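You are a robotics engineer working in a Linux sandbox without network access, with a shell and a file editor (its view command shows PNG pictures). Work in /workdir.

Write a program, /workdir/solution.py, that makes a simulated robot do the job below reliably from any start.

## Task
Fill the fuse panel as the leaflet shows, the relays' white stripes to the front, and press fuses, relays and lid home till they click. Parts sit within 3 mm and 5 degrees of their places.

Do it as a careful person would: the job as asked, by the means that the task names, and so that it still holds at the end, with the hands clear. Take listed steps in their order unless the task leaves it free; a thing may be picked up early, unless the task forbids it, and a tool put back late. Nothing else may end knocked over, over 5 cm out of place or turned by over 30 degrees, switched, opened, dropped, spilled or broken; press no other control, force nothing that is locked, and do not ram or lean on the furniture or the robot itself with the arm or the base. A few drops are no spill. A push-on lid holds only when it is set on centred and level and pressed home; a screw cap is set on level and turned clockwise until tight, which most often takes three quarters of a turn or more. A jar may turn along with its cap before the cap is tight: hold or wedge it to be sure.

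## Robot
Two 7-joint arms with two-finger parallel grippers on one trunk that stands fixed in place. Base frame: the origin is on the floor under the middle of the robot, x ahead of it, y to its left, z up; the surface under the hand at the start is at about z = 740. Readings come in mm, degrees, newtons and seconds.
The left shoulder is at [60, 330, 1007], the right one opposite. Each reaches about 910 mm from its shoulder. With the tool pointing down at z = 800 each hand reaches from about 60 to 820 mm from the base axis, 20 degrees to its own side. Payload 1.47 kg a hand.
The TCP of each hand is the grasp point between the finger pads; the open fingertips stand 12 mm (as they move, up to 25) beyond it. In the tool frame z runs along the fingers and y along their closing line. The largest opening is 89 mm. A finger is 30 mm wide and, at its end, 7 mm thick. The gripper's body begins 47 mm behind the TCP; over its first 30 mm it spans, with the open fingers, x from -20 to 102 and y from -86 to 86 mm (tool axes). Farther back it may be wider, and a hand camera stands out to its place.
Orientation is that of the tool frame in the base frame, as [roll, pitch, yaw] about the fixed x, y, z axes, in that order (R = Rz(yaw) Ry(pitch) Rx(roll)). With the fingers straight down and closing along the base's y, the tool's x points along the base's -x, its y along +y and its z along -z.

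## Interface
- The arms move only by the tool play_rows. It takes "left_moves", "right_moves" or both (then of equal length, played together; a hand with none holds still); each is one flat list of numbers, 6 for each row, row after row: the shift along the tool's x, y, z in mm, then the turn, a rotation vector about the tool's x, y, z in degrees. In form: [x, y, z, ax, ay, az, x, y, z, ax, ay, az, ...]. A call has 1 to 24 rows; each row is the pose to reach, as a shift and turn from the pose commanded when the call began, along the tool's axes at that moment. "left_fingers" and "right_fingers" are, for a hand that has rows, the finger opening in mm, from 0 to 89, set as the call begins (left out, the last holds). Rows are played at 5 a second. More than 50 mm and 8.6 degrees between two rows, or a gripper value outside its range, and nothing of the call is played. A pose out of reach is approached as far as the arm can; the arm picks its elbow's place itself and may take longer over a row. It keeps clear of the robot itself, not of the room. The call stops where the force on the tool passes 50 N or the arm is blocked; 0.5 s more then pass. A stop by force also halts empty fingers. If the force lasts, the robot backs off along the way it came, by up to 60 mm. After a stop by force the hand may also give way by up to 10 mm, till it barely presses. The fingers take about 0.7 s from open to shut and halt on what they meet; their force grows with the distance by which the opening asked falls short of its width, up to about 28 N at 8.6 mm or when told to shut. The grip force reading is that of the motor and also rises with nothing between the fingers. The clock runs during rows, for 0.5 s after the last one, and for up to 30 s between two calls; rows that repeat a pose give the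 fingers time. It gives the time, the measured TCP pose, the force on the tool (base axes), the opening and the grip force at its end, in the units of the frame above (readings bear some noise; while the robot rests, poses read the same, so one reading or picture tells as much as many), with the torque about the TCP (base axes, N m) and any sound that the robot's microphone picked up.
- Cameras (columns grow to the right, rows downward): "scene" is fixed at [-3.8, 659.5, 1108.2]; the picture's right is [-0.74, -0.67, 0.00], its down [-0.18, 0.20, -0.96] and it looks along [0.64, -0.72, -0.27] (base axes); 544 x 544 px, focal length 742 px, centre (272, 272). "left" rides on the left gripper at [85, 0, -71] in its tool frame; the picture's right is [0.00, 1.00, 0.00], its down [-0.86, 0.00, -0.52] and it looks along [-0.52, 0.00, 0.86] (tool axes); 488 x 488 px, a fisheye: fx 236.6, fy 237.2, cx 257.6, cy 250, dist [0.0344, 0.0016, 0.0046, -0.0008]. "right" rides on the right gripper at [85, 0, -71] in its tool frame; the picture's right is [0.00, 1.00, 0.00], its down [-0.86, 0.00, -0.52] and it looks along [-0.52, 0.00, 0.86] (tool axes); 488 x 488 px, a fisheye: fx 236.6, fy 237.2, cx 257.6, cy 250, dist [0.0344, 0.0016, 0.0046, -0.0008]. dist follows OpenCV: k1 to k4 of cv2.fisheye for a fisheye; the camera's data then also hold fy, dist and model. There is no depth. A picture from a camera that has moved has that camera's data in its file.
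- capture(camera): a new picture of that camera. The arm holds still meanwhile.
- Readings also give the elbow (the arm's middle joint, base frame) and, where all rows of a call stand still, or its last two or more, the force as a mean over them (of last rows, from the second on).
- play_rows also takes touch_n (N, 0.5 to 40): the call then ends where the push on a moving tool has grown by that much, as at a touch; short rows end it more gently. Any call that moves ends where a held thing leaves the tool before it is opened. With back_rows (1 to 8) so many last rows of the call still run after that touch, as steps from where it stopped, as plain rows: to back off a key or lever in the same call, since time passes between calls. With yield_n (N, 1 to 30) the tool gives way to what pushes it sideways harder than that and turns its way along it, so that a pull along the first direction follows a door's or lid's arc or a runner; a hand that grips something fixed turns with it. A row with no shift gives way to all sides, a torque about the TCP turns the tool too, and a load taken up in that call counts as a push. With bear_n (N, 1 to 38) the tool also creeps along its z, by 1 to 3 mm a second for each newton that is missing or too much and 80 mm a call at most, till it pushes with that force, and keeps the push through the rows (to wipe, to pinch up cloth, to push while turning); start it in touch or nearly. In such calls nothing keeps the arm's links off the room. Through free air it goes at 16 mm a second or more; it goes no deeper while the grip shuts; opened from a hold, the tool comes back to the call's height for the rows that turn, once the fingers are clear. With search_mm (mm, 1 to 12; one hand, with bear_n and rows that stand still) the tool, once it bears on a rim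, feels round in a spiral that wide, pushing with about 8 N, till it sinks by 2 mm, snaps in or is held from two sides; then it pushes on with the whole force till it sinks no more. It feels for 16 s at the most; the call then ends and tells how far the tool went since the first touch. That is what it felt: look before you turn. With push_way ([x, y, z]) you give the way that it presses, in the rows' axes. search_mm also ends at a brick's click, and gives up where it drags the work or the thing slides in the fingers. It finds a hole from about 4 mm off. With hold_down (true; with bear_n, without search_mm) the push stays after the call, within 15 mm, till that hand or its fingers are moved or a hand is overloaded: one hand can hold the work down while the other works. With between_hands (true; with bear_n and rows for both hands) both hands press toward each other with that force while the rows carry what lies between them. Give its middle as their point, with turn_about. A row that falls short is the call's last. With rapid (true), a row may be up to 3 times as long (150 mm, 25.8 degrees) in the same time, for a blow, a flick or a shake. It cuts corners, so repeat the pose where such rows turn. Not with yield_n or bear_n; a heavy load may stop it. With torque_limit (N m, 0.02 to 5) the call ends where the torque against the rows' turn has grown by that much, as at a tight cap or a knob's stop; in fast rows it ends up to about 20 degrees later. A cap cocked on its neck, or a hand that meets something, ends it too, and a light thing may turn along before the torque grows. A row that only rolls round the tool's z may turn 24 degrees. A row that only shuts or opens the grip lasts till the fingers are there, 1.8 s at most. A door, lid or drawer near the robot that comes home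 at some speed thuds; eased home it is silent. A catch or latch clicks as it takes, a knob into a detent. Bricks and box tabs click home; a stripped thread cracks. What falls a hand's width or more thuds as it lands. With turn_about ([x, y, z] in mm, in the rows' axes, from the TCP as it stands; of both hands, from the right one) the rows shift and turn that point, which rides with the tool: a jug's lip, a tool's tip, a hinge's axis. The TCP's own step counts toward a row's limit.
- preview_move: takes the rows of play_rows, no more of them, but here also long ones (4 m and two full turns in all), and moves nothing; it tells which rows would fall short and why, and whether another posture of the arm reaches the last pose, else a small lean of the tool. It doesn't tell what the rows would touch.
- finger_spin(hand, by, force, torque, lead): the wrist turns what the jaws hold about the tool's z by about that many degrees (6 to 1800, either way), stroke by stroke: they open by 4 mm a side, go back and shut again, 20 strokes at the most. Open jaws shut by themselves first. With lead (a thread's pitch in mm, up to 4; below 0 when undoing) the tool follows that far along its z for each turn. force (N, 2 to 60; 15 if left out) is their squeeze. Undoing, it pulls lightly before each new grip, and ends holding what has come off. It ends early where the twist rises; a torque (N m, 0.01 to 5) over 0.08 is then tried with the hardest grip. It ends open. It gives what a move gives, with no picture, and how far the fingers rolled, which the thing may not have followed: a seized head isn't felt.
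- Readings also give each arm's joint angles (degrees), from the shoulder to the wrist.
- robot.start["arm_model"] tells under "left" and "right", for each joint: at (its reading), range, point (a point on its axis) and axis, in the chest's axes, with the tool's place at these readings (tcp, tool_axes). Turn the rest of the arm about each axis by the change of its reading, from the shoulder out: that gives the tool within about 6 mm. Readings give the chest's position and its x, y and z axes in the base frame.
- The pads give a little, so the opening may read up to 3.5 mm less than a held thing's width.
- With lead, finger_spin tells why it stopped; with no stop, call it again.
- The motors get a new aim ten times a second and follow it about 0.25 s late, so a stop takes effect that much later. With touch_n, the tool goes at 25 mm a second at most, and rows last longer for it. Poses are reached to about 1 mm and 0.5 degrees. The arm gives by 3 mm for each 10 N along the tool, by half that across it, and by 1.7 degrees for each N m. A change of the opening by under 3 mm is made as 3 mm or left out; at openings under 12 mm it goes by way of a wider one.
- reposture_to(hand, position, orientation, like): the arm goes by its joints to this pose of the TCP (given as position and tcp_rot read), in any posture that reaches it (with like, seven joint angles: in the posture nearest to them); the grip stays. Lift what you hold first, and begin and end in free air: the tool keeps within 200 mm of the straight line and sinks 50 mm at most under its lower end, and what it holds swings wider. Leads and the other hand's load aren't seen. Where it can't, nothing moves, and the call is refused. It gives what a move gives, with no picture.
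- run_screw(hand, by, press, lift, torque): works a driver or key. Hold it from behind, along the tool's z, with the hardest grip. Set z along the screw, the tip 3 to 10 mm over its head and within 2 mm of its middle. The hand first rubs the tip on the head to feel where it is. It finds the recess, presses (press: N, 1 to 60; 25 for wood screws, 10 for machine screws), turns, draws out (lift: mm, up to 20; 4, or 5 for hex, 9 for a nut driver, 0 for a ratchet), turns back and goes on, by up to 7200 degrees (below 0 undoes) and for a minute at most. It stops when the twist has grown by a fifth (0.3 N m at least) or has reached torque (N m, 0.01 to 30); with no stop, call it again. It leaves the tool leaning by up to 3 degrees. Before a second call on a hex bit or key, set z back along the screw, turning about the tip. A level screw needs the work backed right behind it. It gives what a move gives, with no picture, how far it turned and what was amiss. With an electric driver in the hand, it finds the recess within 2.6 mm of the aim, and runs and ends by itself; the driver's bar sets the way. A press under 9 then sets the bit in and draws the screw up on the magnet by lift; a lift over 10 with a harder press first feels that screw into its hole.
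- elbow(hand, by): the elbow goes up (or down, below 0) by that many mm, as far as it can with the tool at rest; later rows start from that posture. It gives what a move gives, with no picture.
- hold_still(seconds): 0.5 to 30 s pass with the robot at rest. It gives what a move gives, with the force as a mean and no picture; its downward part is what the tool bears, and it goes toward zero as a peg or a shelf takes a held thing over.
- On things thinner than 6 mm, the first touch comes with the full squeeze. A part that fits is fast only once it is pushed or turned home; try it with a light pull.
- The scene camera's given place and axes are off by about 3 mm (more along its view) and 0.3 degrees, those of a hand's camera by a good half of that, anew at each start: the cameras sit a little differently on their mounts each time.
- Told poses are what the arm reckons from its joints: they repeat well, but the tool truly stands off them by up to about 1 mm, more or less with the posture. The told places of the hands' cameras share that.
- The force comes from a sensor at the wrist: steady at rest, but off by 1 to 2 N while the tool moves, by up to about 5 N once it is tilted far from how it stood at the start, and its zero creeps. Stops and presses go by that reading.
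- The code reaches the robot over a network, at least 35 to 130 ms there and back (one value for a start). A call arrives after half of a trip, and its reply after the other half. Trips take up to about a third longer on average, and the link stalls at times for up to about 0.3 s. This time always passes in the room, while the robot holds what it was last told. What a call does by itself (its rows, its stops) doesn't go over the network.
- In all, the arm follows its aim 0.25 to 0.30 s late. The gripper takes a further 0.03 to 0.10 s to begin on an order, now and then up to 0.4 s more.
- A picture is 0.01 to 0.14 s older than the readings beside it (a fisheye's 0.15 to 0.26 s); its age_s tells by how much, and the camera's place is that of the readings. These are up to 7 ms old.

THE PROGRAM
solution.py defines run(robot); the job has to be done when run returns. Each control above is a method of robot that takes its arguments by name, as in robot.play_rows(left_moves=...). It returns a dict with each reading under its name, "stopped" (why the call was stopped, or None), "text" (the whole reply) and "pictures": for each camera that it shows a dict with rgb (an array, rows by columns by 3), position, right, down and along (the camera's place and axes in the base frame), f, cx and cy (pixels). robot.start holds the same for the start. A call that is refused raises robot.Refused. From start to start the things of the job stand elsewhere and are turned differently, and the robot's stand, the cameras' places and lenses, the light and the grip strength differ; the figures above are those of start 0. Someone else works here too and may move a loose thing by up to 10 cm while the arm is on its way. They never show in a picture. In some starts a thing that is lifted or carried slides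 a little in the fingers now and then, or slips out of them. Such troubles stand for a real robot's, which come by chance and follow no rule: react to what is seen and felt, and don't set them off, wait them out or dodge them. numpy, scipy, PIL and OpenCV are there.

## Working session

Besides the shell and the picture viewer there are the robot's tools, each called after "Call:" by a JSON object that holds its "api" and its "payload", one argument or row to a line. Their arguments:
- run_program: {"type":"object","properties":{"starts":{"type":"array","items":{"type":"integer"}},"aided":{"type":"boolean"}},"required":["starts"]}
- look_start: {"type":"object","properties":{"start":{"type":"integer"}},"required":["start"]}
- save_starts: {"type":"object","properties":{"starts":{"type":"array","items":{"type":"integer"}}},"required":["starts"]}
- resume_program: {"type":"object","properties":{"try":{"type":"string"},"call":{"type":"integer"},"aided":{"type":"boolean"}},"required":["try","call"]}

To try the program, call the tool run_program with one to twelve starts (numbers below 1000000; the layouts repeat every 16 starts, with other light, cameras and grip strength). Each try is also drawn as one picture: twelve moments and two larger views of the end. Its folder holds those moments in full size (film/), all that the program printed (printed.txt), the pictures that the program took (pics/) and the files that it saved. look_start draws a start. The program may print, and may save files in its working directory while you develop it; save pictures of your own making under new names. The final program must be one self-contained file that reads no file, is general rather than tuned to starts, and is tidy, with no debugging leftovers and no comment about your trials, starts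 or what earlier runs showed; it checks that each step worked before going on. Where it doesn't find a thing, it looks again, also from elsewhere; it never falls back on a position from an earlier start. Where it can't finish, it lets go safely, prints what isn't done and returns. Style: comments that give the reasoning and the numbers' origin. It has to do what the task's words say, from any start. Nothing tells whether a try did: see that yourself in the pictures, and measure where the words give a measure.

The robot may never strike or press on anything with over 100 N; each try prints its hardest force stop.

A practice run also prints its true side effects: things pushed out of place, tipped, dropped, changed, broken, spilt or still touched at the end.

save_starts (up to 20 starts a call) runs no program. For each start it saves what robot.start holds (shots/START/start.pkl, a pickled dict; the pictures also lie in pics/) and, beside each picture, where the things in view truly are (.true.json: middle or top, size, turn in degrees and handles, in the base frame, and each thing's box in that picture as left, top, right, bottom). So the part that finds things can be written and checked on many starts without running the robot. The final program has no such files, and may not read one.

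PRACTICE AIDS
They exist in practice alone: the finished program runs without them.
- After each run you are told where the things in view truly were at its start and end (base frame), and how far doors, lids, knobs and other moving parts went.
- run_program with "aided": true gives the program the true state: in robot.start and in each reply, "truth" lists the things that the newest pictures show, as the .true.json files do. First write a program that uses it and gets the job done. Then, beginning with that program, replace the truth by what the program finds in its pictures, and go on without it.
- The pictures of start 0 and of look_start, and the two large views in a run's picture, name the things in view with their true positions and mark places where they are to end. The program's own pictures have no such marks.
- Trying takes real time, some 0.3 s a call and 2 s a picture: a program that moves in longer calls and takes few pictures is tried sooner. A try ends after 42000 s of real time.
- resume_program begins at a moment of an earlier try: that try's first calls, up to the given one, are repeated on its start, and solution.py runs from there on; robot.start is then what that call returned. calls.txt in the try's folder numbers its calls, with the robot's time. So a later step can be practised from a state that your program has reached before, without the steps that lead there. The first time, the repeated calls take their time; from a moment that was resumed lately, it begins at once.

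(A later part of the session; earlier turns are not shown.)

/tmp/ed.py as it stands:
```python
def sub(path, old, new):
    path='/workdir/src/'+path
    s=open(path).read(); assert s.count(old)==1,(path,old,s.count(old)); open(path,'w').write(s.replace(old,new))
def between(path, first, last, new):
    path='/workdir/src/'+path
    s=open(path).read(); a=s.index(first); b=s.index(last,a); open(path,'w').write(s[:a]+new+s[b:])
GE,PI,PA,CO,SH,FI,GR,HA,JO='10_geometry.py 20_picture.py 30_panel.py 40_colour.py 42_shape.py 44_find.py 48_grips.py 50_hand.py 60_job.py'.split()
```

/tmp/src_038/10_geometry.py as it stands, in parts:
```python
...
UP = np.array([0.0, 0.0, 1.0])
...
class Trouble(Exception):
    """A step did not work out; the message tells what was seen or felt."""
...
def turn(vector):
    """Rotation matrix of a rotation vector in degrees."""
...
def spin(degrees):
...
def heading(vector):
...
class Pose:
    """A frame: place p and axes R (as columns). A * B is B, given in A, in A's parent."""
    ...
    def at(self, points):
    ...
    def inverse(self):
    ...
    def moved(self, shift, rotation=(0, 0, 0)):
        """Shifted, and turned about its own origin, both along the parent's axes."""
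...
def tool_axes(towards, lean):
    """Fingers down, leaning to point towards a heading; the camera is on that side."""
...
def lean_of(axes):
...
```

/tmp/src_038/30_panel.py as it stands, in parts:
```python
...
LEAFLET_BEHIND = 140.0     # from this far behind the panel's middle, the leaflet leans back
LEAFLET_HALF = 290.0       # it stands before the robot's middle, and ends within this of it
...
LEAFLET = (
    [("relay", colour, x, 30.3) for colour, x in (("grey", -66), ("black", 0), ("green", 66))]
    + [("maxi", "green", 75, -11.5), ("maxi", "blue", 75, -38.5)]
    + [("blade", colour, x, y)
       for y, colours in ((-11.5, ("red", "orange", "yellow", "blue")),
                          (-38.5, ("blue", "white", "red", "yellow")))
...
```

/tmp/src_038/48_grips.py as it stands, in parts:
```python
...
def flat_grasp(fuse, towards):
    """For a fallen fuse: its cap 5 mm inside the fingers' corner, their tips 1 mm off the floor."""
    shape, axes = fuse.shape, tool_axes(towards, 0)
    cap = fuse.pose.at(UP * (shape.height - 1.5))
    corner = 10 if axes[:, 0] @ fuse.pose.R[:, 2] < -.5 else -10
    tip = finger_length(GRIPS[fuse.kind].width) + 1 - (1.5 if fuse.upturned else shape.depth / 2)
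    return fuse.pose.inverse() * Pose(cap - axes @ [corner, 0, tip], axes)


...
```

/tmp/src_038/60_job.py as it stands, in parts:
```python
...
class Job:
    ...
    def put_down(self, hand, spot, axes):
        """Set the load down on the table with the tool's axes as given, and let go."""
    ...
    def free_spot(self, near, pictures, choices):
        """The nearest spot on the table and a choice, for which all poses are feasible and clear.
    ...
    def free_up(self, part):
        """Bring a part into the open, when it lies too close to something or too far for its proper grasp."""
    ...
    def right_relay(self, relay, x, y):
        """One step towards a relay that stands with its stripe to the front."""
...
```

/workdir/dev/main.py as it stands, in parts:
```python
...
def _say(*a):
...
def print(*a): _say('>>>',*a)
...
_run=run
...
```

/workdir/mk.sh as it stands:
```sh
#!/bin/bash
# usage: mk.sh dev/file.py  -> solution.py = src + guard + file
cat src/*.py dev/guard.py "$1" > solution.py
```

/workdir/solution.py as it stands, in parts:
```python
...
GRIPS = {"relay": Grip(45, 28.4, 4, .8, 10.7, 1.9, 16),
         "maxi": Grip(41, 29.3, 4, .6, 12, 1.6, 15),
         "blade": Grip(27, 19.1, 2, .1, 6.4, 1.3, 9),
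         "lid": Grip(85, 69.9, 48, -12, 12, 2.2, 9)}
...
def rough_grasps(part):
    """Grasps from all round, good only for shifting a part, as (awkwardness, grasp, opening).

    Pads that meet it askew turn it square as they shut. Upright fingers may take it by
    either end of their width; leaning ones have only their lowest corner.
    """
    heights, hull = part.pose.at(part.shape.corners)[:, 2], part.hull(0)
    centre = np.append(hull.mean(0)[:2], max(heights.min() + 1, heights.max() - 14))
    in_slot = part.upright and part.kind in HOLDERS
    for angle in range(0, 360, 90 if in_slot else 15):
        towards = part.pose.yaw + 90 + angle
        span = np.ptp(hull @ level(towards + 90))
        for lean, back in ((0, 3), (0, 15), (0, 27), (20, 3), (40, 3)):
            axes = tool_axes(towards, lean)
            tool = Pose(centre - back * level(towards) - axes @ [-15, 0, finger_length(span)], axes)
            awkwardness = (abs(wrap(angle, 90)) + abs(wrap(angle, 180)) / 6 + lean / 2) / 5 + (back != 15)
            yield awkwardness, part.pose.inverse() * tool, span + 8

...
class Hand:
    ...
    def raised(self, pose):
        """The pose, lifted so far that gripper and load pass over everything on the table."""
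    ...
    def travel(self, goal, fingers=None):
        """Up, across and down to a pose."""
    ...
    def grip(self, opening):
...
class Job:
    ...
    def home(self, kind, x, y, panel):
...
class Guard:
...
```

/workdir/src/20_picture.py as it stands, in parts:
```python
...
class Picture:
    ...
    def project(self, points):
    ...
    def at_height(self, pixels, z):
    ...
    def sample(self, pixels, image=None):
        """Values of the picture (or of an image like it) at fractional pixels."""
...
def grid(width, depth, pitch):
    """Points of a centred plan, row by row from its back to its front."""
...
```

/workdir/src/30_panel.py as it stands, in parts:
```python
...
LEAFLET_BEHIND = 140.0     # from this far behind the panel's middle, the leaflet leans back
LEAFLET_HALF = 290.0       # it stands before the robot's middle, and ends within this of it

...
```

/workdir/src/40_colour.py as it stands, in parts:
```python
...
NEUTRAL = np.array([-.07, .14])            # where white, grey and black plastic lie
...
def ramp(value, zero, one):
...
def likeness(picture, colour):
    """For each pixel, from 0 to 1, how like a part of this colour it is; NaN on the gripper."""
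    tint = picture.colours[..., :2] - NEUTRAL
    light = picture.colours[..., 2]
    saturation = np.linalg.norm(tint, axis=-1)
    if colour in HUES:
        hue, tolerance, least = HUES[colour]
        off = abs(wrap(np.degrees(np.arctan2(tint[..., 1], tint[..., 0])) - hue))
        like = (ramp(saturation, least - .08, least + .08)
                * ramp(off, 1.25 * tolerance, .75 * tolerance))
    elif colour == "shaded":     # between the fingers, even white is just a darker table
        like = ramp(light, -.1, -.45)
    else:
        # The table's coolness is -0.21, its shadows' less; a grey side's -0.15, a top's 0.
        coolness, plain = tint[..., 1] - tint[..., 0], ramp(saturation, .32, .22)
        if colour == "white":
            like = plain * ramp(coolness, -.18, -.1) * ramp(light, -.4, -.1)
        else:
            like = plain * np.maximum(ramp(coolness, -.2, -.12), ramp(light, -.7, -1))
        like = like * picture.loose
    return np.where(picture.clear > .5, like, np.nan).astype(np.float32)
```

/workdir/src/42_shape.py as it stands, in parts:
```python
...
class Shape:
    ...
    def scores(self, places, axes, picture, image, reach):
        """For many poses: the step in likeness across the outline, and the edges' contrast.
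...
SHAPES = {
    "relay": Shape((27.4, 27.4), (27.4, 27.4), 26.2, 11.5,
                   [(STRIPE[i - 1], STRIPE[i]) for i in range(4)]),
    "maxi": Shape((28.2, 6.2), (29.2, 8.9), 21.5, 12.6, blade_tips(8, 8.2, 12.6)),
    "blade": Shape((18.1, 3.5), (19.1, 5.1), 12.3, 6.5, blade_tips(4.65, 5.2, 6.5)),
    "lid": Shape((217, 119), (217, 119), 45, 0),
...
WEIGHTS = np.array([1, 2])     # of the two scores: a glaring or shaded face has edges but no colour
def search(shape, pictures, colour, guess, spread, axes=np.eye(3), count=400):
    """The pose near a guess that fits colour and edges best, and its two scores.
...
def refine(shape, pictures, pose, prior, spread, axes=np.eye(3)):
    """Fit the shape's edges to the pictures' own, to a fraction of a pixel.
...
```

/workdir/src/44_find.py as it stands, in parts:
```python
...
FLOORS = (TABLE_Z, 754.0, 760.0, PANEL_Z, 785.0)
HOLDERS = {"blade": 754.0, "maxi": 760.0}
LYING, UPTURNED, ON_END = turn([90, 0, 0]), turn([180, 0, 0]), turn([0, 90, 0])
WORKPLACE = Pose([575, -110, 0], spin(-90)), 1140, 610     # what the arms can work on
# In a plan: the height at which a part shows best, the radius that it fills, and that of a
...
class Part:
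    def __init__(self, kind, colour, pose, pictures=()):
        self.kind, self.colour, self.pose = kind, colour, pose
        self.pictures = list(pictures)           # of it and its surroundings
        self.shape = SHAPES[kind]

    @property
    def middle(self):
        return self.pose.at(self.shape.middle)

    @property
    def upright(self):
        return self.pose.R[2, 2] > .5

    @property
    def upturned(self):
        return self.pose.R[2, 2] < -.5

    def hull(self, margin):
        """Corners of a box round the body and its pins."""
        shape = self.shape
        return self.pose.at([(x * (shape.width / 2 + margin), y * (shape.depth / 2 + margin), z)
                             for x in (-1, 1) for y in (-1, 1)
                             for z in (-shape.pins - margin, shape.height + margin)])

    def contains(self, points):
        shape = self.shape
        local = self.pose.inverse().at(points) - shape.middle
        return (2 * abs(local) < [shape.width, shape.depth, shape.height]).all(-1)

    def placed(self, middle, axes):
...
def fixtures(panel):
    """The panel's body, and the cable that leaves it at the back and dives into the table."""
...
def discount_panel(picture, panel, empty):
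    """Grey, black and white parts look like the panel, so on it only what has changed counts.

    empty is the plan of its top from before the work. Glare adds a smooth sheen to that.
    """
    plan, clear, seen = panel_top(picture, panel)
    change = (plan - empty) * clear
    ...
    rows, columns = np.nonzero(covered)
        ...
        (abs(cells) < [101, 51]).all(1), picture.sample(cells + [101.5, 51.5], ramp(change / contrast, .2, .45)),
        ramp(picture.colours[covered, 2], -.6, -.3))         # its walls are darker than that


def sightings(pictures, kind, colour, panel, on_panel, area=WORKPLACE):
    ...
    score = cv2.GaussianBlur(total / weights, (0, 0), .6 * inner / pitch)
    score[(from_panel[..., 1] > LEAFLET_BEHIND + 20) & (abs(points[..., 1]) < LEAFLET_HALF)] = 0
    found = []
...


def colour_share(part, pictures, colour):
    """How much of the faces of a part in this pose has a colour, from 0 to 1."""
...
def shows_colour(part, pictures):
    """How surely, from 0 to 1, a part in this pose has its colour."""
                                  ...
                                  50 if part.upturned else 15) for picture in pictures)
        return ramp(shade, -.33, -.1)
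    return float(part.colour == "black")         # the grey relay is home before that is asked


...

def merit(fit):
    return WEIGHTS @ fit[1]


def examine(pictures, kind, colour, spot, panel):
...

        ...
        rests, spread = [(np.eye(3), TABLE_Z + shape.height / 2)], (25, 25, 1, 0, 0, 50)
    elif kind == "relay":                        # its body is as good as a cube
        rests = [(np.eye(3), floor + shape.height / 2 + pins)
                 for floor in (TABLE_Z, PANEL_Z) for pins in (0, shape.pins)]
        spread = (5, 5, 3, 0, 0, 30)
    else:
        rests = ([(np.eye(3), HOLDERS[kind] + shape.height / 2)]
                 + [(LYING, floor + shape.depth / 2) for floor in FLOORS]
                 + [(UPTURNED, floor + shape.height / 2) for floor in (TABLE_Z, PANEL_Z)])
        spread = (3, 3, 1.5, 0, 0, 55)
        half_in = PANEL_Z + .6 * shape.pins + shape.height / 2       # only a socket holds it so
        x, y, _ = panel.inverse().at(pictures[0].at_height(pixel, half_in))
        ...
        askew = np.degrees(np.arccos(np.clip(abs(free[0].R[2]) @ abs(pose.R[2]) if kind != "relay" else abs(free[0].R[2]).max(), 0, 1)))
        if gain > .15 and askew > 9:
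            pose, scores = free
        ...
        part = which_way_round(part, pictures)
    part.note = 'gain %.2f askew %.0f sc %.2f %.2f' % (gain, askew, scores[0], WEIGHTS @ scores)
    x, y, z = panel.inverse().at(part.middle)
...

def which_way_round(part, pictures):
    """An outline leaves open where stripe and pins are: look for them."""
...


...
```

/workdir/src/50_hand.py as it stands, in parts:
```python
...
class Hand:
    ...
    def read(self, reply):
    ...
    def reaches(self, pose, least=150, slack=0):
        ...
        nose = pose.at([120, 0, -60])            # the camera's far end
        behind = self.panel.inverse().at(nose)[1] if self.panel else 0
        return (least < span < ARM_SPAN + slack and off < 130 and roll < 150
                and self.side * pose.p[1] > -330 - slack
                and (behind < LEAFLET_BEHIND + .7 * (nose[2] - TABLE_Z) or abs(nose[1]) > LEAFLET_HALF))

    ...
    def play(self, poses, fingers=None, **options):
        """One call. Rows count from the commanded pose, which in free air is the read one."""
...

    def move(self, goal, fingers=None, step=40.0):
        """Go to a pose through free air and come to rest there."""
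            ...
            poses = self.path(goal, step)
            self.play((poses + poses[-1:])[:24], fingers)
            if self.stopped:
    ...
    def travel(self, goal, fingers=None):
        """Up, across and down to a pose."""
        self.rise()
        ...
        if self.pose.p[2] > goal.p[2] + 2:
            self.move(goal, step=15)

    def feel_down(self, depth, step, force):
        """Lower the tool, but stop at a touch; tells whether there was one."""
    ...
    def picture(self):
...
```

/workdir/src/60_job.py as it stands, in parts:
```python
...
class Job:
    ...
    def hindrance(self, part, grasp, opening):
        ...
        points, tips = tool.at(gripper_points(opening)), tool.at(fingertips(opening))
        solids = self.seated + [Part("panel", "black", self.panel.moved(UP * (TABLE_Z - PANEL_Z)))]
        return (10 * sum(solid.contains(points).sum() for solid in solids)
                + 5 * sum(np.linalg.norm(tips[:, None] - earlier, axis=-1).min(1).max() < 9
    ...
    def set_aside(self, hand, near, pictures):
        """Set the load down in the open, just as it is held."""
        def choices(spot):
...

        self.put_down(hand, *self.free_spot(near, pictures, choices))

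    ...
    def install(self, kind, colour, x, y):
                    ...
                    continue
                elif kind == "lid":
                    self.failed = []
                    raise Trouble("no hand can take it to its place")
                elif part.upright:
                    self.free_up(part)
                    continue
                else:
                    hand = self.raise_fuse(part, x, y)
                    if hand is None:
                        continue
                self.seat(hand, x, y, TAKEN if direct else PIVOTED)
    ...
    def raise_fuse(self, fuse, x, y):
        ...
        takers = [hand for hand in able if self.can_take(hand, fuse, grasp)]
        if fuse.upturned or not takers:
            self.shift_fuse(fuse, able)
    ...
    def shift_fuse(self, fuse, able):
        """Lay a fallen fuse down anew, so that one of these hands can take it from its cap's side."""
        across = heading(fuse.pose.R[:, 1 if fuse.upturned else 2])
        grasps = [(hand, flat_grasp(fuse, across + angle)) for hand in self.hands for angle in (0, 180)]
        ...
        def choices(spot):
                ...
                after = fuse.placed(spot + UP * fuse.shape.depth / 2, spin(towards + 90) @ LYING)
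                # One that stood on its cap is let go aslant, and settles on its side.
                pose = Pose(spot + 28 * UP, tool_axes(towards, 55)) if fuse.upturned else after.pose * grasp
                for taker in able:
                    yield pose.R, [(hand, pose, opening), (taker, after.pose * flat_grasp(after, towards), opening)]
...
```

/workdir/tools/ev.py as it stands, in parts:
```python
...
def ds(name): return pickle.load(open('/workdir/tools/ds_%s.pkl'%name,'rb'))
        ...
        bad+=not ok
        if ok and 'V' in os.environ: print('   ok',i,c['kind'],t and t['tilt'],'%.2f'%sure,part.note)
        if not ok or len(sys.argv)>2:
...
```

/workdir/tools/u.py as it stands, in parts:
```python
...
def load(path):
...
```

```bash
cd /workdir; python3 - <<'EOF'
exec(open('/tmp/ed.py').read())
sub(FI,"if gain > .15 and askew > 9:","if gain > .35 and askew > 9:")
sub(FI,"part.note = 'gain %.2f askew %.0f sc %.2f %.2f' % (gain, askew, scores[0], WEIGHTS @ scores)","part.note = 'gain %.2f askew %.0f sc %.2f %.2f share %.2f' % (gain, askew, scores[0], WEIGHTS @ scores, colour_share(part, pictures, colour))\n    if kind == 'relay': part.note += ' %s ' % colour + str(np.min([np.percentile(p.sample(p.project(part.middle + UP * 13 + grid(18, 18, 1.5)), p.colours)[..., 2], [15, 50]) for p in pictures], 0).round(2))")
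EOF
(V=1 python3 tools/ev.py usual > /tmp/usual.txt; V=1 python3 tools/ev.py lying > /tmp/lying.txt) & V=1 python3 tools/ev.py neg > /tmp/neg.txt; wait
for f in usual lying neg; do echo == $f; grep -v "^   ok" /tmp/$f.txt | cut -c1-170; done
echo; cat /tmp/usual.txt /tmp/lying.txt | grep "^   ok" | awk '{print $7}' | sort -n | tail -8 | tr '\n' ' '; echo; cat /tmp/usual.txt /tmp/lying.txt | grep -o "\(grey\|black\) \[.*" | sort | tr '\n' ' '
```

```text
== usual
32 103 blue maxi sure 1.00 pn [-228.   39.   -6.] tilt 0 true 0 764.0 err [-2.8 -2.8  0. ] gain -0.03 askew 2 sc 0.85 2.64 share 0.96
bad 1 of 60 174s
== lying
bad 0 of 60 166s
== neg
5 t10 green maxi sure 1.00 pn [ 62. -28.  10.] tilt 180 gain 0.22 askew 6 sc 0.50 2.24 share 0.98
25 201 green maxi sure 1.00 pn [  90. -103.  -32.] tilt 90 gain 0.07 askew 8 sc 0.76 2.37 share 0.98
26 201 green maxi sure 1.00 pn [  -4. -270.  -32.] tilt 90 gain 0.03 askew 1 sc 0.79 2.49 share 0.99
27 201 blue maxi sure 1.00 pn [-352.   46.   -6.] tilt 0 gain 0.00 askew 1 sc 0.93 2.77 share 0.98
28 201 red blade sure 1.00 pn [-43. -68. -30.] tilt 180 gain -0.22 askew 65 sc 0.69 2.36 share 0.85
29 201 red blade sure 0.49 pn [-78. -16.   8.] tilt 180 gain 0.26 askew 64 sc 0.44 1.84 share 0.51
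30 201 red blade sure 1.00 pn [-282.  -47.  -16.] tilt 0 gain 0.08 askew 4 sc 0.79 2.43 share 0.91
31 201 orange blade sure 1.00 pn [  74. -334.  -34.] tilt 90 gain 0.11 askew 9 sc 0.73 2.22 share 0.95
32 201 orange blade sure 1.00 pn [ -42. -163.  -34.] tilt 90 gain 0.10 askew 20 sc 0.60 2.05 share 0.76
33 201 orange blade sure 1.00 pn [ -80. -120.  -34.] tilt 90 gain 0.17 askew 21 sc 0.57 2.05 share 0.58
35 202 red blade sure 0.60 pn [-11. -43.   7.] tilt 180 gain 0.24 askew 59 sc 0.49 1.92 share 0.61
36 202 red blade sure 0.61 pn [-17. -42.   7.] tilt 180 gain 0.02 askew 67 sc 0.54 1.93 share 0.62
45 203 blue maxi sure 1.00 pn [209. -66. -25.] tilt 180 gain -0.06 askew 2 sc 0.79 2.36 share 0.96
49 203 orange blade sure 0.31 pn [-207. -136.  -28.] tilt 180 gain 0.20 askew 54 sc 0.26 1.26 share 0.31
52 203 orange blade sure 0.19 pn [-232.   86.  -17.] tilt 90 gain 0.26 askew 35 sc 0.26 1.02 share 0.03
66 204 green relay sure 1.00 pn [150. -84. -23.] tilt 180 gain -0.05 askew 3 sc 0.86 1.98 share 0.99 green [-0.58 -0.41]
bad 16 of 100 286s

0.13 0.13 0.13 0.14 0.16 0.18 0.29 0.32 
black [-0.57 -0.02] black [-0.58 -0.01] black [-0.59  0.04] black [-0.61  0.03] black [-0.63 -0.01] black [-0.64  0.06] black [-0.67 -0.  ] black [-0.73 -0.67] black [-0.75 -0.72] black [-0.76 -0.72] black [-0.76 -0.72] black [-0.76 -0.72] black [-0.76 -0.73] black [-0.76 -0.73] black [-0.77 -0.73] black [-0.77 -0.73] black [-0.77 -0.74] black [-0.79 -0.77] black [-0.82 -0.81] black [-0.85 -0.83] grey [-0.01  0.01] grey [-0.01  0.17] grey [-0.02  0.17] grey [0.   0.02] grey [0.   0.02] grey [0.02 0.03] grey [0.02 0.04] grey [0.02 0.04] grey [0.02 0.04] grey [0.02 0.19] grey [0.04 0.05] grey [0.04 0.06] grey [0.04 0.22] grey [0.05 0.22] grey [0.06 0.23] grey [0.07 0.08] grey [0.09 0.29] 
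```

```bash
cd /workdir; python3 tools/ev.py neg 5,28,29,35,36,49,52,45,66 | cut -c1-50
```

```text
5 t10 green maxi sure 1.00 pn [ 62. -28.  10.] til
28 201 red blade sure 1.00 pn [-43. -68. -30.] til
29 201 red blade sure 0.49 pn [-78. -16.   8.] til
35 202 red blade sure 0.60 pn [-11. -43.   7.] til
36 202 red blade sure 0.61 pn [-17. -42.   7.] til
49 203 orange blade sure 0.31 pn [-207. -136.  -28
52 203 orange blade sure 0.19 pn [-232.   86.  -17
45 203 blue maxi sure 1.00 pn [209. -66. -25.] til
66 204 green relay sure 1.00 pn [150. -84. -23.] t
bad 9 of 9 25s
```

View /tmp/o.png

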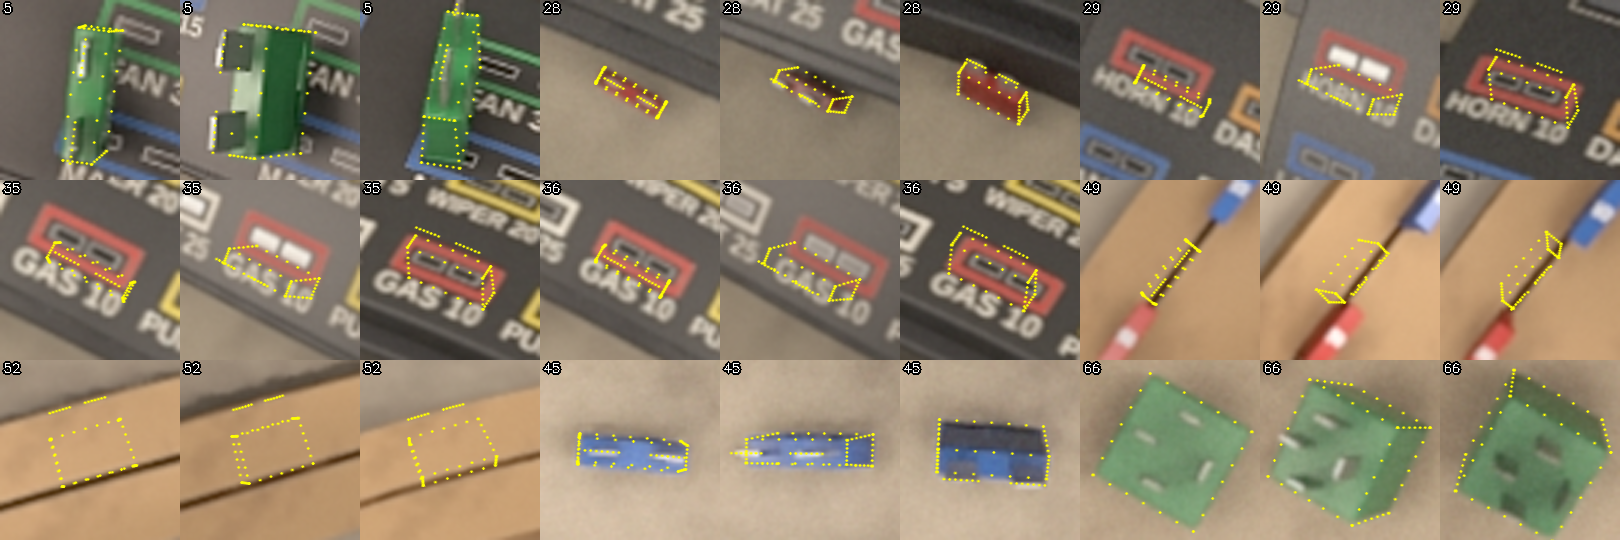

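```bash
cd /workdir; python3 - <<'EOF'
exec(open('/tmp/ed.py').read())
sub(CO,"""        like = like * picture.loose
    return np.where(picture.clear > .5, like, np.nan)""","""    return np.where(picture.clear > .5, like * picture.loose, np.nan)""")
sub(FI,"""        ramp(picture.colours[covered, 2], -.6, -.3))         # its walls are darker than that
""","""        ramp(abs(picture.colours[covered] - [*NEUTRAL, -1.5]) * [4, 4, .7], .6, .85).max(1))     # walls are plain and dark
""")
EOF
python3 tools/ev.py neg 5,29,35,36 | cut -c1-150 & V=1 python3 tools/ev.py odd 3,10,11,12,13,15,16,17,18,19,21,22,25,31,32,35,36,38,39,40,41 | cut -c1-190; wait; grep -c . /tmp/neg.txt; python3 - <<'EOF'
__name__='x'; exec(open('/workdir/tools/ev.py').read())
D=ds('neg'); print([i for i,c in enumerate(D) if (abs(Pose(*c['E'][0]['panel']).inverse().at(c['spot'])[:2])<[135,135]).all()])
EOF
```

```text
5 t10 green maxi sure 1.00 pn [ 62. -28.  10.] tilt 180 gain -0.01 askew 4 sc 0.60 2.35 share 0.96
29 201 red blade sure 0.08 pn [-77. -16.   7.] tilt 180 gain 0.16 askew 57 sc 0.21 1.60 share 0.28
35 202 red blade sure 0.00 pn [ -6. -48.   5.] tilt 180 gain 0.21 askew 38 sc 0.00 1.36 share 0.00
36 202 red blade sure 0.00 pn [-22. -48.   4.] tilt 180 gain -0.04 askew 2 sc 0.00 1.48 share 0.00
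bad 1 of 4 12s
   ok 3 blade 3 1.00 gain 0.13 askew 5 sc 0.64 2.44 share 0.98
3 200 red blade sure 1.00 pn [-83. -13.  13.] tilt 0 true 3 787.0 err [-0.   0.5 -0.9] gain 0.13 askew 5 sc 0.64 2.44 share 0.98
10 202 red blade sure 1.00 pn [-25.  27.   1.] tilt 123 true 90 779.0 err [-0.6  1.  -0.4] gain 0.43 askew 33 sc 0.54 2.34 share 0.70
   ok 11 blade 90 1.00 gain 0.27 askew 11 sc 0.45 1.84 share 0.58
11 202 orange blade sure 1.00 pn [-203. -166.  -19.] tilt 90 true 90 757.0 err [ 0.3 -0.2 -0.3] gain 0.27 askew 11 sc 0.45 1.84 share 0.58
   ok 12 blade 30 1.00 gain 0.81 askew 35 sc 0.72 2.90 share 0.88
12 202 yellow blade sure 1.00 pn [-12. -67. -25.] tilt 35 true 30 748.0 err [-0.4 -0.4  0.5] gain 0.81 askew 35 sc 0.72 2.90 share 0.88
   ok 13 blade 2 0.97 gain 0.06 askew 2 sc 0.55 2.18 share 0.86
13 202 white blade sure 0.97 pn [-50. -39.  14.] tilt 0 true 2 787.0 err [-0.2  0.4 -0.7] gain 0.06 askew 2 sc 0.55 2.18 share 0.86
   ok 15 blade 90 1.00 gain 0.19 askew 18 sc 0.62 2.47 share 0.76
15 202 yellow blade sure 1.00 pn [ 19. -25.   2.] tilt 90 true 90 779.0 err [ 0.5  0.4 -0.5] gain 0.19 askew 18 sc 0.62 2.47 share 0.76
   ok 16 maxi 90 1.00 gain 0.62 askew 88 sc 0.59 2.14 share 0.91
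16 203 green maxi sure 1.00 pn [ 45. -71. -22.] tilt 92 true 90 755.0 err [ 0.8  0.7 -1.1] gain 0.62 askew 88 sc 0.59 2.14 share 0.91
   ok 17 maxi 90 1.00 gain 0.72 askew 87 sc 0.57 2.15 share 0.95
17 203 green maxi sure 1.00 pn [ 54. -67. -21.] tilt 93 true 90 755.0 err [-0.4  0.1  0.3] gain 0.72 askew 87 sc 0.57 2.15 share 0.95
   ok 18 blade 4 1.00 gain 0.15 askew 7 sc 0.63 2.39 share 0.97
18 203 red blade sure 1.00 pn [-83. -14.  14.] tilt 0 true 4 787.0 err [-0.3  0.1 -0.1] gain 0.15 askew 7 sc 0.63 2.39 share 0.97
19 203 orange blade sure 1.00 pn [-50. -66. -24.] tilt 165 true 12 749.0 err [1.4 0.3 6.3] gain 0.52 askew 15 sc 0.77 2.46 share 0.89
   ok 21 maxi 52 1.00 gain 0.43 askew 35 sc 0.56 2.39 share 0.91
21 204 green maxi sure 1.00 pn [73.  5. 14.] tilt 55 true 52 787.0 err [-0.5  0.4 -0.3] gain 0.43 askew 35 sc 0.56 2.39 share 0.91
   ok 22 maxi 13 1.00 gain 0.75 askew 18 sc 0.73 2.37 share 0.99
22 204 blue maxi sure 1.00 pn [ 74. -66. -13.] tilt 18 true 13 757.0 err [-0.9  0.4 -0.4] gain 0.75 askew 18 sc 0.73 2.37 share 0.99
   ok 25 maxi 137 1.00 gain 0.72 askew 40 sc 0.65 2.29 share 0.78
25 205 green maxi sure 1.00 pn [ 74. -75. -27.] tilt 130 true 137 756.0 err [ 0.7  0.1 -3.2] gain 0.72 askew 40 sc 0.65 2.29 share 0.78
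   ok 31 maxi 90 1.00 gain 0.84 askew 89 sc 0.66 2.39 share 0.98
31 206 green maxi sure 1.00 pn [-119. -138.  -22.] tilt 91 true 90 755.0 err [ 0.6 -0.2 -1.2] gain 0.84 askew 89 sc 0.66 2.39 share 0.98
   ok 32 maxi 90 1.00 gain 0.63 askew 90 sc 0.54 2.22 share 0.94
32 206 blue maxi sure 1.00 pn [ 38. -68. -22.] tilt 90 true 90 755.0 err [ 0.4 -0.  -1.1] gain 0.63 askew 90 sc 0.54 2.22 share 0.94
   ok 35 blade 90 1.00 gain 0.21 askew 22 sc 0.57 2.45 share 0.76
35 207 yellow blade sure 1.00 pn [-10. -20.   2.] tilt 90 true 90 779.0 err [-0.5  0.9 -1.5] gain 0.21 askew 22 sc 0.57 2.45 share 0.76
   ok 36 blade 90 1.00 gain 0.46 askew 90 sc 0.69 2.26 share 0.92
36 207 blue blade sure 1.00 pn [ 73. -67. -27.] tilt 90 true 90 750.0 err [ 0.1  0.7 -0.8] gain 0.46 askew 90 sc 0.69 2.26 share 0.92
[(0.8, array([  0., -15.])), (0.49, array([31., 97.]))]
38 200 grey relay sure 0.13 pn [-19. -37.  14.] tilt 90 true 90 790.0 err [ 0.1  0.9 -0.4] gain -0.02 askew 2 sc 0.25 1.62 share 0.99 grey [0.06 0.06]
[(0.91, array([-2., -2.])), (0.13, array([  31., -121.])), (0.12, array([ -29., -101.]))]
39 201 black relay sure 0.00 pn [ -1. -32.  21.] tilt 0 true 0 795.0 err [ 2.  -0.5 -4.1] gain 0.08 askew 5 sc 0.29 1.45 share 1.00 black [-0.56 -0.02]
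[(0.73, array([  2., -20.])), (0.53, array([-22., 121.])), (0.13, array([ -66., -121.]))]
40 204 grey relay sure 0.07 pn [ 2. 28. 14.] tilt 90 true 90 790.0 err [-0.9  0.6  0.1] gain 0.01 askew 3 sc 0.24 1.57 share 0.83 grey [-0.05 -0.02]
[(0.8, array([-2.,  0.])), (0.17, array([ 7., 75.])), (0.16, array([ -51., -112.])), (0.13, array([-90., 147.]))]
41 205 black relay sure 0.00 pn [-49. -14.  13.] tilt 90 true 90 790.0 err [-0.6 -0.6 -0.8] gain 0.21 askew 12 sc 0.20 1.05 share 0.62 black [-0.76 -0.71]
bad 6 of 21 66s
101
[1, 2, 3, 5, 11, 12, 13, 17, 19, 20, 21, 22, 23, 25, 28, 29, 33, 34, 35, 36, 38, 39, 40, 41, 43, 44, 46, 50, 54, 55, 58, 67, 68, 69, 71, 72, 73, 74, 75, 76, 77, 78, 79, 80, 82, 83, 84, 87, 88, 90, 91, 92]
```

```bash
cd /workdir; cat > /tmp/e.py <<'EOF'
exec(open('/tmp/ed.py').read())
between(FI,'def merit(fit):','def which_way_round','''def rests(kind, over_socket):
    """The ways in which a part may rest on something level, as its axes and its middle's height."""
    shape = SHAPES[kind]
    if kind == "lid":
        return [(STANDING, TABLE_Z + shape.height / 2)]
    if kind == "relay":                          # its body is as good as a cube
        return [(STANDING, floor + shape.height / 2 + pins)
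                for floor in (TABLE_Z, PANEL_Z) for pins in (0, shape.pins)]
    slots = [HOLDERS[kind]] + over_socket * [PANEL_Z + .6 * shape.pins]      # the latter: half in
    return ([(STANDING, floor + shape.height / 2) for floor in slots]
            + [(LYING, floor + shape.depth / 2) for floor in FLOORS]
            + [(UPTURNED, floor + shape.height / 2) for floor in (TABLE_Z, PANEL_Z)])


def examine(pictures, kind, colour, spot, panel):
    """How surely (0 to 1) the first picture shows such a part at a spot, and that part.

    Each way of resting is tried at its own height; the other pictures tell them apart.
    """
    shape, pixel = SHAPES[kind], pictures[0].project(spot)

    def best_fit(guesses, spread, count):
        return max((search(shape, pictures, colour, Pose(middle - axes @ shape.middle, axes), spread, count=count)
                    for axes, middle in guesses), key=lambda fit: WEIGHTS @ fit[1])

    x, y, _ = panel.inverse().at(pictures[0].at_height(pixel, PANEL_Z + shape.height))
    over_socket = any(np.hypot(x - socket[2], y - socket[3]) < 8 for socket in LEAFLET)
    spread = {"lid": (25, 25, 1, 0, 0, 50), "relay": (5, 5, 3, 0, 0, 30)}.get(kind, (3, 3, 1.5, 0, 0, 55))
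    pose, scores = best_fit([(spin(-90) @ axes, pictures[0].at_height(pixel, height))
                             for axes, height in rests(kind, over_socket)], spread, 700)
    if kind != "lid":
        # What has fallen may lean on something or stand on its end. Then a free fit
        # gains 0.4 or more; on a part that rests level, it gains 0.3 at most.
        free = best_fit([(spin(yaw) @ axes, pose.at(shape.middle)) for yaw in (0, 90)
                         for axes in (STANDING, LYING, ON_END)], (3, 3, 4, 18, 18, 55), 1500)
        if WEIGHTS @ (free[1] - scores) > .35:
            pose, scores = free
    part = Part(kind, colour, refine(shape, pictures, pose, pose, (1, 1, 1, 0, 0, 3)), pictures)
    if kind == "relay" and not part.askew or kind in HOLDERS and not (part.upright or part.upturned):
        part = which_way_round(part, pictures)
    if any(fixture.contains(part.middle) for fixture in fixtures(panel)):
        fit = 0
    elif (abs(panel.inverse().at(part.middle)[:2]) < [112, 62]).all():
        # The panel's print has edges of its own, and black on it has hardly an outline.
        fit = ramp(colour_share(part, pictures, colour), .3, .6) * ramp(scores[0], .08, .2)
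    else:                                        # a true outline scores 0.37 or more
        fit = ramp(WEIGHTS @ scores, .8, 1.2) * ramp(scores[0], .2, .38)
    return min(fit, shows_colour(part, pictures)), part


''')
sub(FI,'LYING, UPTURNED, ON_END = turn([90, 0, 0]), turn([180, 0, 0]), turn([0, 90, 0])','STANDING, LYING, UPTURNED, ON_END = turn([(0, 0, 0), (90, 0, 0), (180, 0, 0), (0, 90, 0)])')
between(FI,'''    @property
    def upright''','''    def hull''','''    @property
    def upright(self):
        return self.pose.R[2, 2] > LEVEL

    @property
    def upturned(self):
        return self.pose.R[2, 2] < -LEVEL

    @property
    def flat(self):
        return abs(self.pose.R[2, 1]) > LEVEL

    @property
    def askew(self):
        return abs(self.pose.R[2]).max() < LEVEL

''')
sub(FI,'''WORKPLACE = ''','''LEVEL = np.cos(np.radians(10))             # tilted by more, a part leans on something
WORKPLACE = ''')
sub(FI,'''        return ramp(shade, -.33, -.1)''','''        return ramp(shade + .2 * part.upturned, -.33, -.1)''')
sub(FI,'''    score[(from_panel[..., 1] > LEAFLET_BEHIND + 20) & (abs(points[..., 1]) < LEAFLET_HALF)] = 0''','''    score[(from_panel[..., 1] > LEAFLET_BEHIND + 20) & (abs(from_panel[..., 0]) < LEAFLET_HALF)] = 0''')
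sub(PA,"LEAFLET_HALF = 290.0       # it stands before the robot's middle, and ends within this of it","LEAFLET_HALF = 340.0       # and it ends within this to either side")
sub(HA,"        behind = self.panel.inverse().at(nose)[1] if self.panel else 0\n","        beside, behind, _ = self.panel.inverse().at(nose) if self.panel else np.zeros(3)\n")
sub(HA,"or abs(nose[1]) > LEAFLET_HALF))","or abs(beside) > LEAFLET_HALF))")
# guarded descents
sub(HA,'def move(self, goal, fingers=None, step=40.0):','def move(self, goal, fingers=None, step=40.0, **options):')
sub(HA,'self.play((poses + poses[-1:])[:24], fingers)','self.play((poses + poses[-1:])[:24], fingers, **options)')
sub(HA,'''        """Up, across and down to a pose."""''','''        """Up, across and down to a pose; down gently, for something may have fallen there."""''')
sub(HA,'''            self.move(goal, step=15)

    def feel_down''','''            self.move(goal, step=5, touch_n=10)

    def feel_down''')
sub(JO,'''        solids = self.seated + [Part("panel", "black", self.panel.moved(UP * (TABLE_Z - PANEL_Z)))]
        return (10 * sum(solid.contains(points).sum() for solid in solids)''','''        return (10 * sum(solid.contains(points).sum() for solid in self.seated + fixtures(self.panel))''')
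between(JO,'''        """Set the load down in the open, just as it is held."""''','''        self.put_down(hand, *self.free_spot(near''','''        """Set the load down in the open. A fuse is tilted so that it settles on its flat side."""
        if hand.load.kind in HOLDERS:
            tilts = [tool_axes(0, lean) @ turn([roll, 0, 0]) for lean in (0, 20, 40) for roll in (0, 30, -30)]
            tilts.sort(key=lambda axes: .1 * axes[2, 2] + abs(axes[2] @ hand.load.pose.R[:, 1]) - .4 * abs(axes[2, 1]),
                       reverse=True)
        else:
            tilts = [tool_axes(0, np.clip(lean_of(hand.pose.R), 0, 55))]

        def choices(spot):
            axes = spin(heading(spot - hand.shoulder)) @ tilts[0]
            yield axes, [(hand, Pose(spot + 30 * UP, axes), hand.width + 12)]

''')
sub(JO,'''            tilts = [tool_axes(0, lean) @ turn([roll, 0, 0]) for lean in (0, 20, 40) for roll in (0, 30, -30)]
            tilts.sort(key=lambda axes: .1 * axes[2, 2] + abs(axes[2] @ hand.load.pose.R[:, 1]) - .4 * abs(axes[2, 1]),
                       reverse=True)
        else:
            tilts = [tool_axes(0, np.clip(lean_of(hand.pose.R), 0, 55))]
''','''            tilts = [tool_axes(0, lean) @ turn([roll, 0, 0])
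                     for lean, roll in ((0, 0), (20, 0), (45, 0), (0, 30), (0, -30))]
            tilt = max(tilts, key=lambda axes: abs(axes[2] @ hand.load.pose.R[:, 1]))
        else:
            tilt = tool_axes(0, np.clip(lean_of(hand.pose.R), 0, 55))
''')
sub(JO,"spin(heading(spot - hand.shoulder)) @ tilts[0]","spin(heading(spot - hand.shoulder)) @ tilt")
sub(JO,'''                elif kind == "relay":
                    self.right_relay(part, x, y)
                    continue
                elif kind == "lid":
                    self.failed = []
                    raise Trouble("no hand can take it to its place")
                elif part.upright:
                    self.free_up(part)
                    continue
''','''                elif kind == "lid":
                    self.failed = []
                    raise Trouble("no hand can take it to its place")
                elif kind == "relay" and not part.askew:
                    self.right_relay(part, x, y)
                    continue
                elif not part.flat:
                    self.free_up(part)
                    continue
''')
sub(JO,"        if fuse.upturned or not takers:","        if not takers:")
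sub(JO,"across = heading(fuse.pose.R[:, 1 if fuse.upturned else 2])","across = heading(fuse.pose.R[:, 2])")
sub(JO,'''                # One that stood on its cap is let go aslant, and settles on its side.
                pose = Pose(spot + 28 * UP, tool_axes(towards, 55)) if fuse.upturned else after.pose * grasp
''','''                pose = after.pose * grasp
''')
sub(GR,"+ 1 - (1.5 if fuse.upturned else shape.depth / 2)","+ 1 - shape.depth / 2")
EOF
python3 /tmp/e.py; sed -i 's/,part.note)/)/' tools/ev.py; sed -n '/^def rough_grasps/,$p' src/48_grips.py | head -3
python3 tools/ev.py odd | cut -c1-150 & python3 tools/ev.py neg 1,2,3,11,12,13,17,19,20,21,22,23,29,34,35,36,38,39,40,41,43,44,46,50,54,55,58,67,68,69,71,72,73,74,75,76,77,78,79,80,82,83,84,87,88,90,91,92 | grep -v "sure 0.0"| cut -c1-150; wait
```

```text
def rough_grasps(part):
    """Grasps from all round, good only for shifting a part, as (awkwardness, grasp, opening).

10 202 red blade sure 1.00 pn [-25.  27.   1.] tilt 123 true 90 779.0 err [-0.6  1.  -0.4] 
19 203 orange blade sure 1.00 pn [-50. -66. -24.] tilt 165 true 12 749.0 err [1.4 0.3 6.3] 
33 207 orange blade sure 1.00 pn [-245.  -74.  -16.] tilt 0 true 180 764.0 err [-0.1  0.4 -7.7] 
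34 207 orange blade sure 0.00 pn [ -53. -122.  -29.] tilt 0 true 180 750.0 err [-0.   0.8 -6.5] 
[(0.8, array([  0., -15.])), (0.49, array([31., 97.]))]
[(0.91, array([-2., -2.])), (0.13, array([  31., -121.])), (0.12, array([ -29., -101.]))]
39 201 black relay sure 1.00 pn [ -1. -32.  21.] tilt 0 true 0 795.0 err [ 2.  -0.5 -4.1] 
[(0.73, array([  2., -20.])), (0.53, array([-22., 121.])), (0.13, array([ -66., -121.]))]
[(0.8, array([-2.,  0.])), (0.17, array([ 7., 75.])), (0.16, array([ -51., -112.])), (0.13, array([-90., 147.]))]
bad 5 of 42 138s
bad 0 of 48 148s
```

```bash
cd /workdir; python3 - <<'EOF'
exec(open('/tmp/ed.py').read())
sub(GR,'''    for angle in range(0, 360, 90 if in_slot else 15):
        towards = part.pose.yaw + 90 + angle
''','''    # Best shut along an axis that lies level: from end to end, else from face to face.
    square = heading(part.pose.R[:, np.argmin(abs(part.pose.R[2]) + [0, .3, .6])]) + 90
    for angle in range(0, 360, 90 if in_slot else 15):
        towards = square + angle
''')
EOF
cat > dev/stress.py <<'EOF'

# ---- stress: let go of some parts once near the panel
_rng=np.random.default_rng(); _DROP={}
_seat=Job.seat
def _seat2(job,hand,x,y,doubt):
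    step=_G['step']
    if step[0]!='lid' and not _DROP.get(step) and (step[0]!='blade' or _rng.random()<.45):
        _DROP[step]=True; load=hand.load; u=_rng.random()
        porch=job.porch(hand,(x,y)); hover=(job.home(load.kind,x,y,hand.panel)*load.pose.inverse()).moved(UP*(GRIPS[load.kind].entry+14))
        top=hand.raised(hover)
        if u<.7: how='approach'; goal=Pose(porch.p+_rng.uniform(.35,1)*(top.p-porch.p),porch.R)
        elif u<.85: how='hover'; goal=hover
        else: how='lift'; goal=hand.pose.moved(UP*_rng.uniform(0,30))
        hand.travel(goal)
        hand.lost_at=hand.pose.at(load.middle); hand.load=None
        hand.grip(hand.width+5); hand.play([hand.pose.moved(UP*z) for z in (10,20,30,30)]); hand.grip(0)
        raise Trouble('DROP '+how)
    _DROP[step]=True
    return _seat(job,hand,x,y,doubt)
Job.seat=_seat2
_inst3=Job.install
def _install3(job,*step):
    r=_G['r']; r.calls=r.n+650
    _inst3(job,*step)
Job.install=_install3
def run(robot):
    _G['r']=Guard(robot,7000,4200); t0=time.time()
    try: _run(_G['r'])
    except BaseException: _say(traceback.format_exc()[-700:]); raise
    finally: _say('end real %.0f'%(time.time()-t0),'pictures',_G.get('k'),'step',_G.get('step'))
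EOF
cat dev/main.py dev/stress.py > /tmp/stress_all.py && ./mk.sh /tmp/stress_all.py && python3 -c "import ast;ast.parse(open('solution.py').read())"; rm -rf runs/03[0-4]*/pics runs/038*/pics
```

```text
(no output)
```

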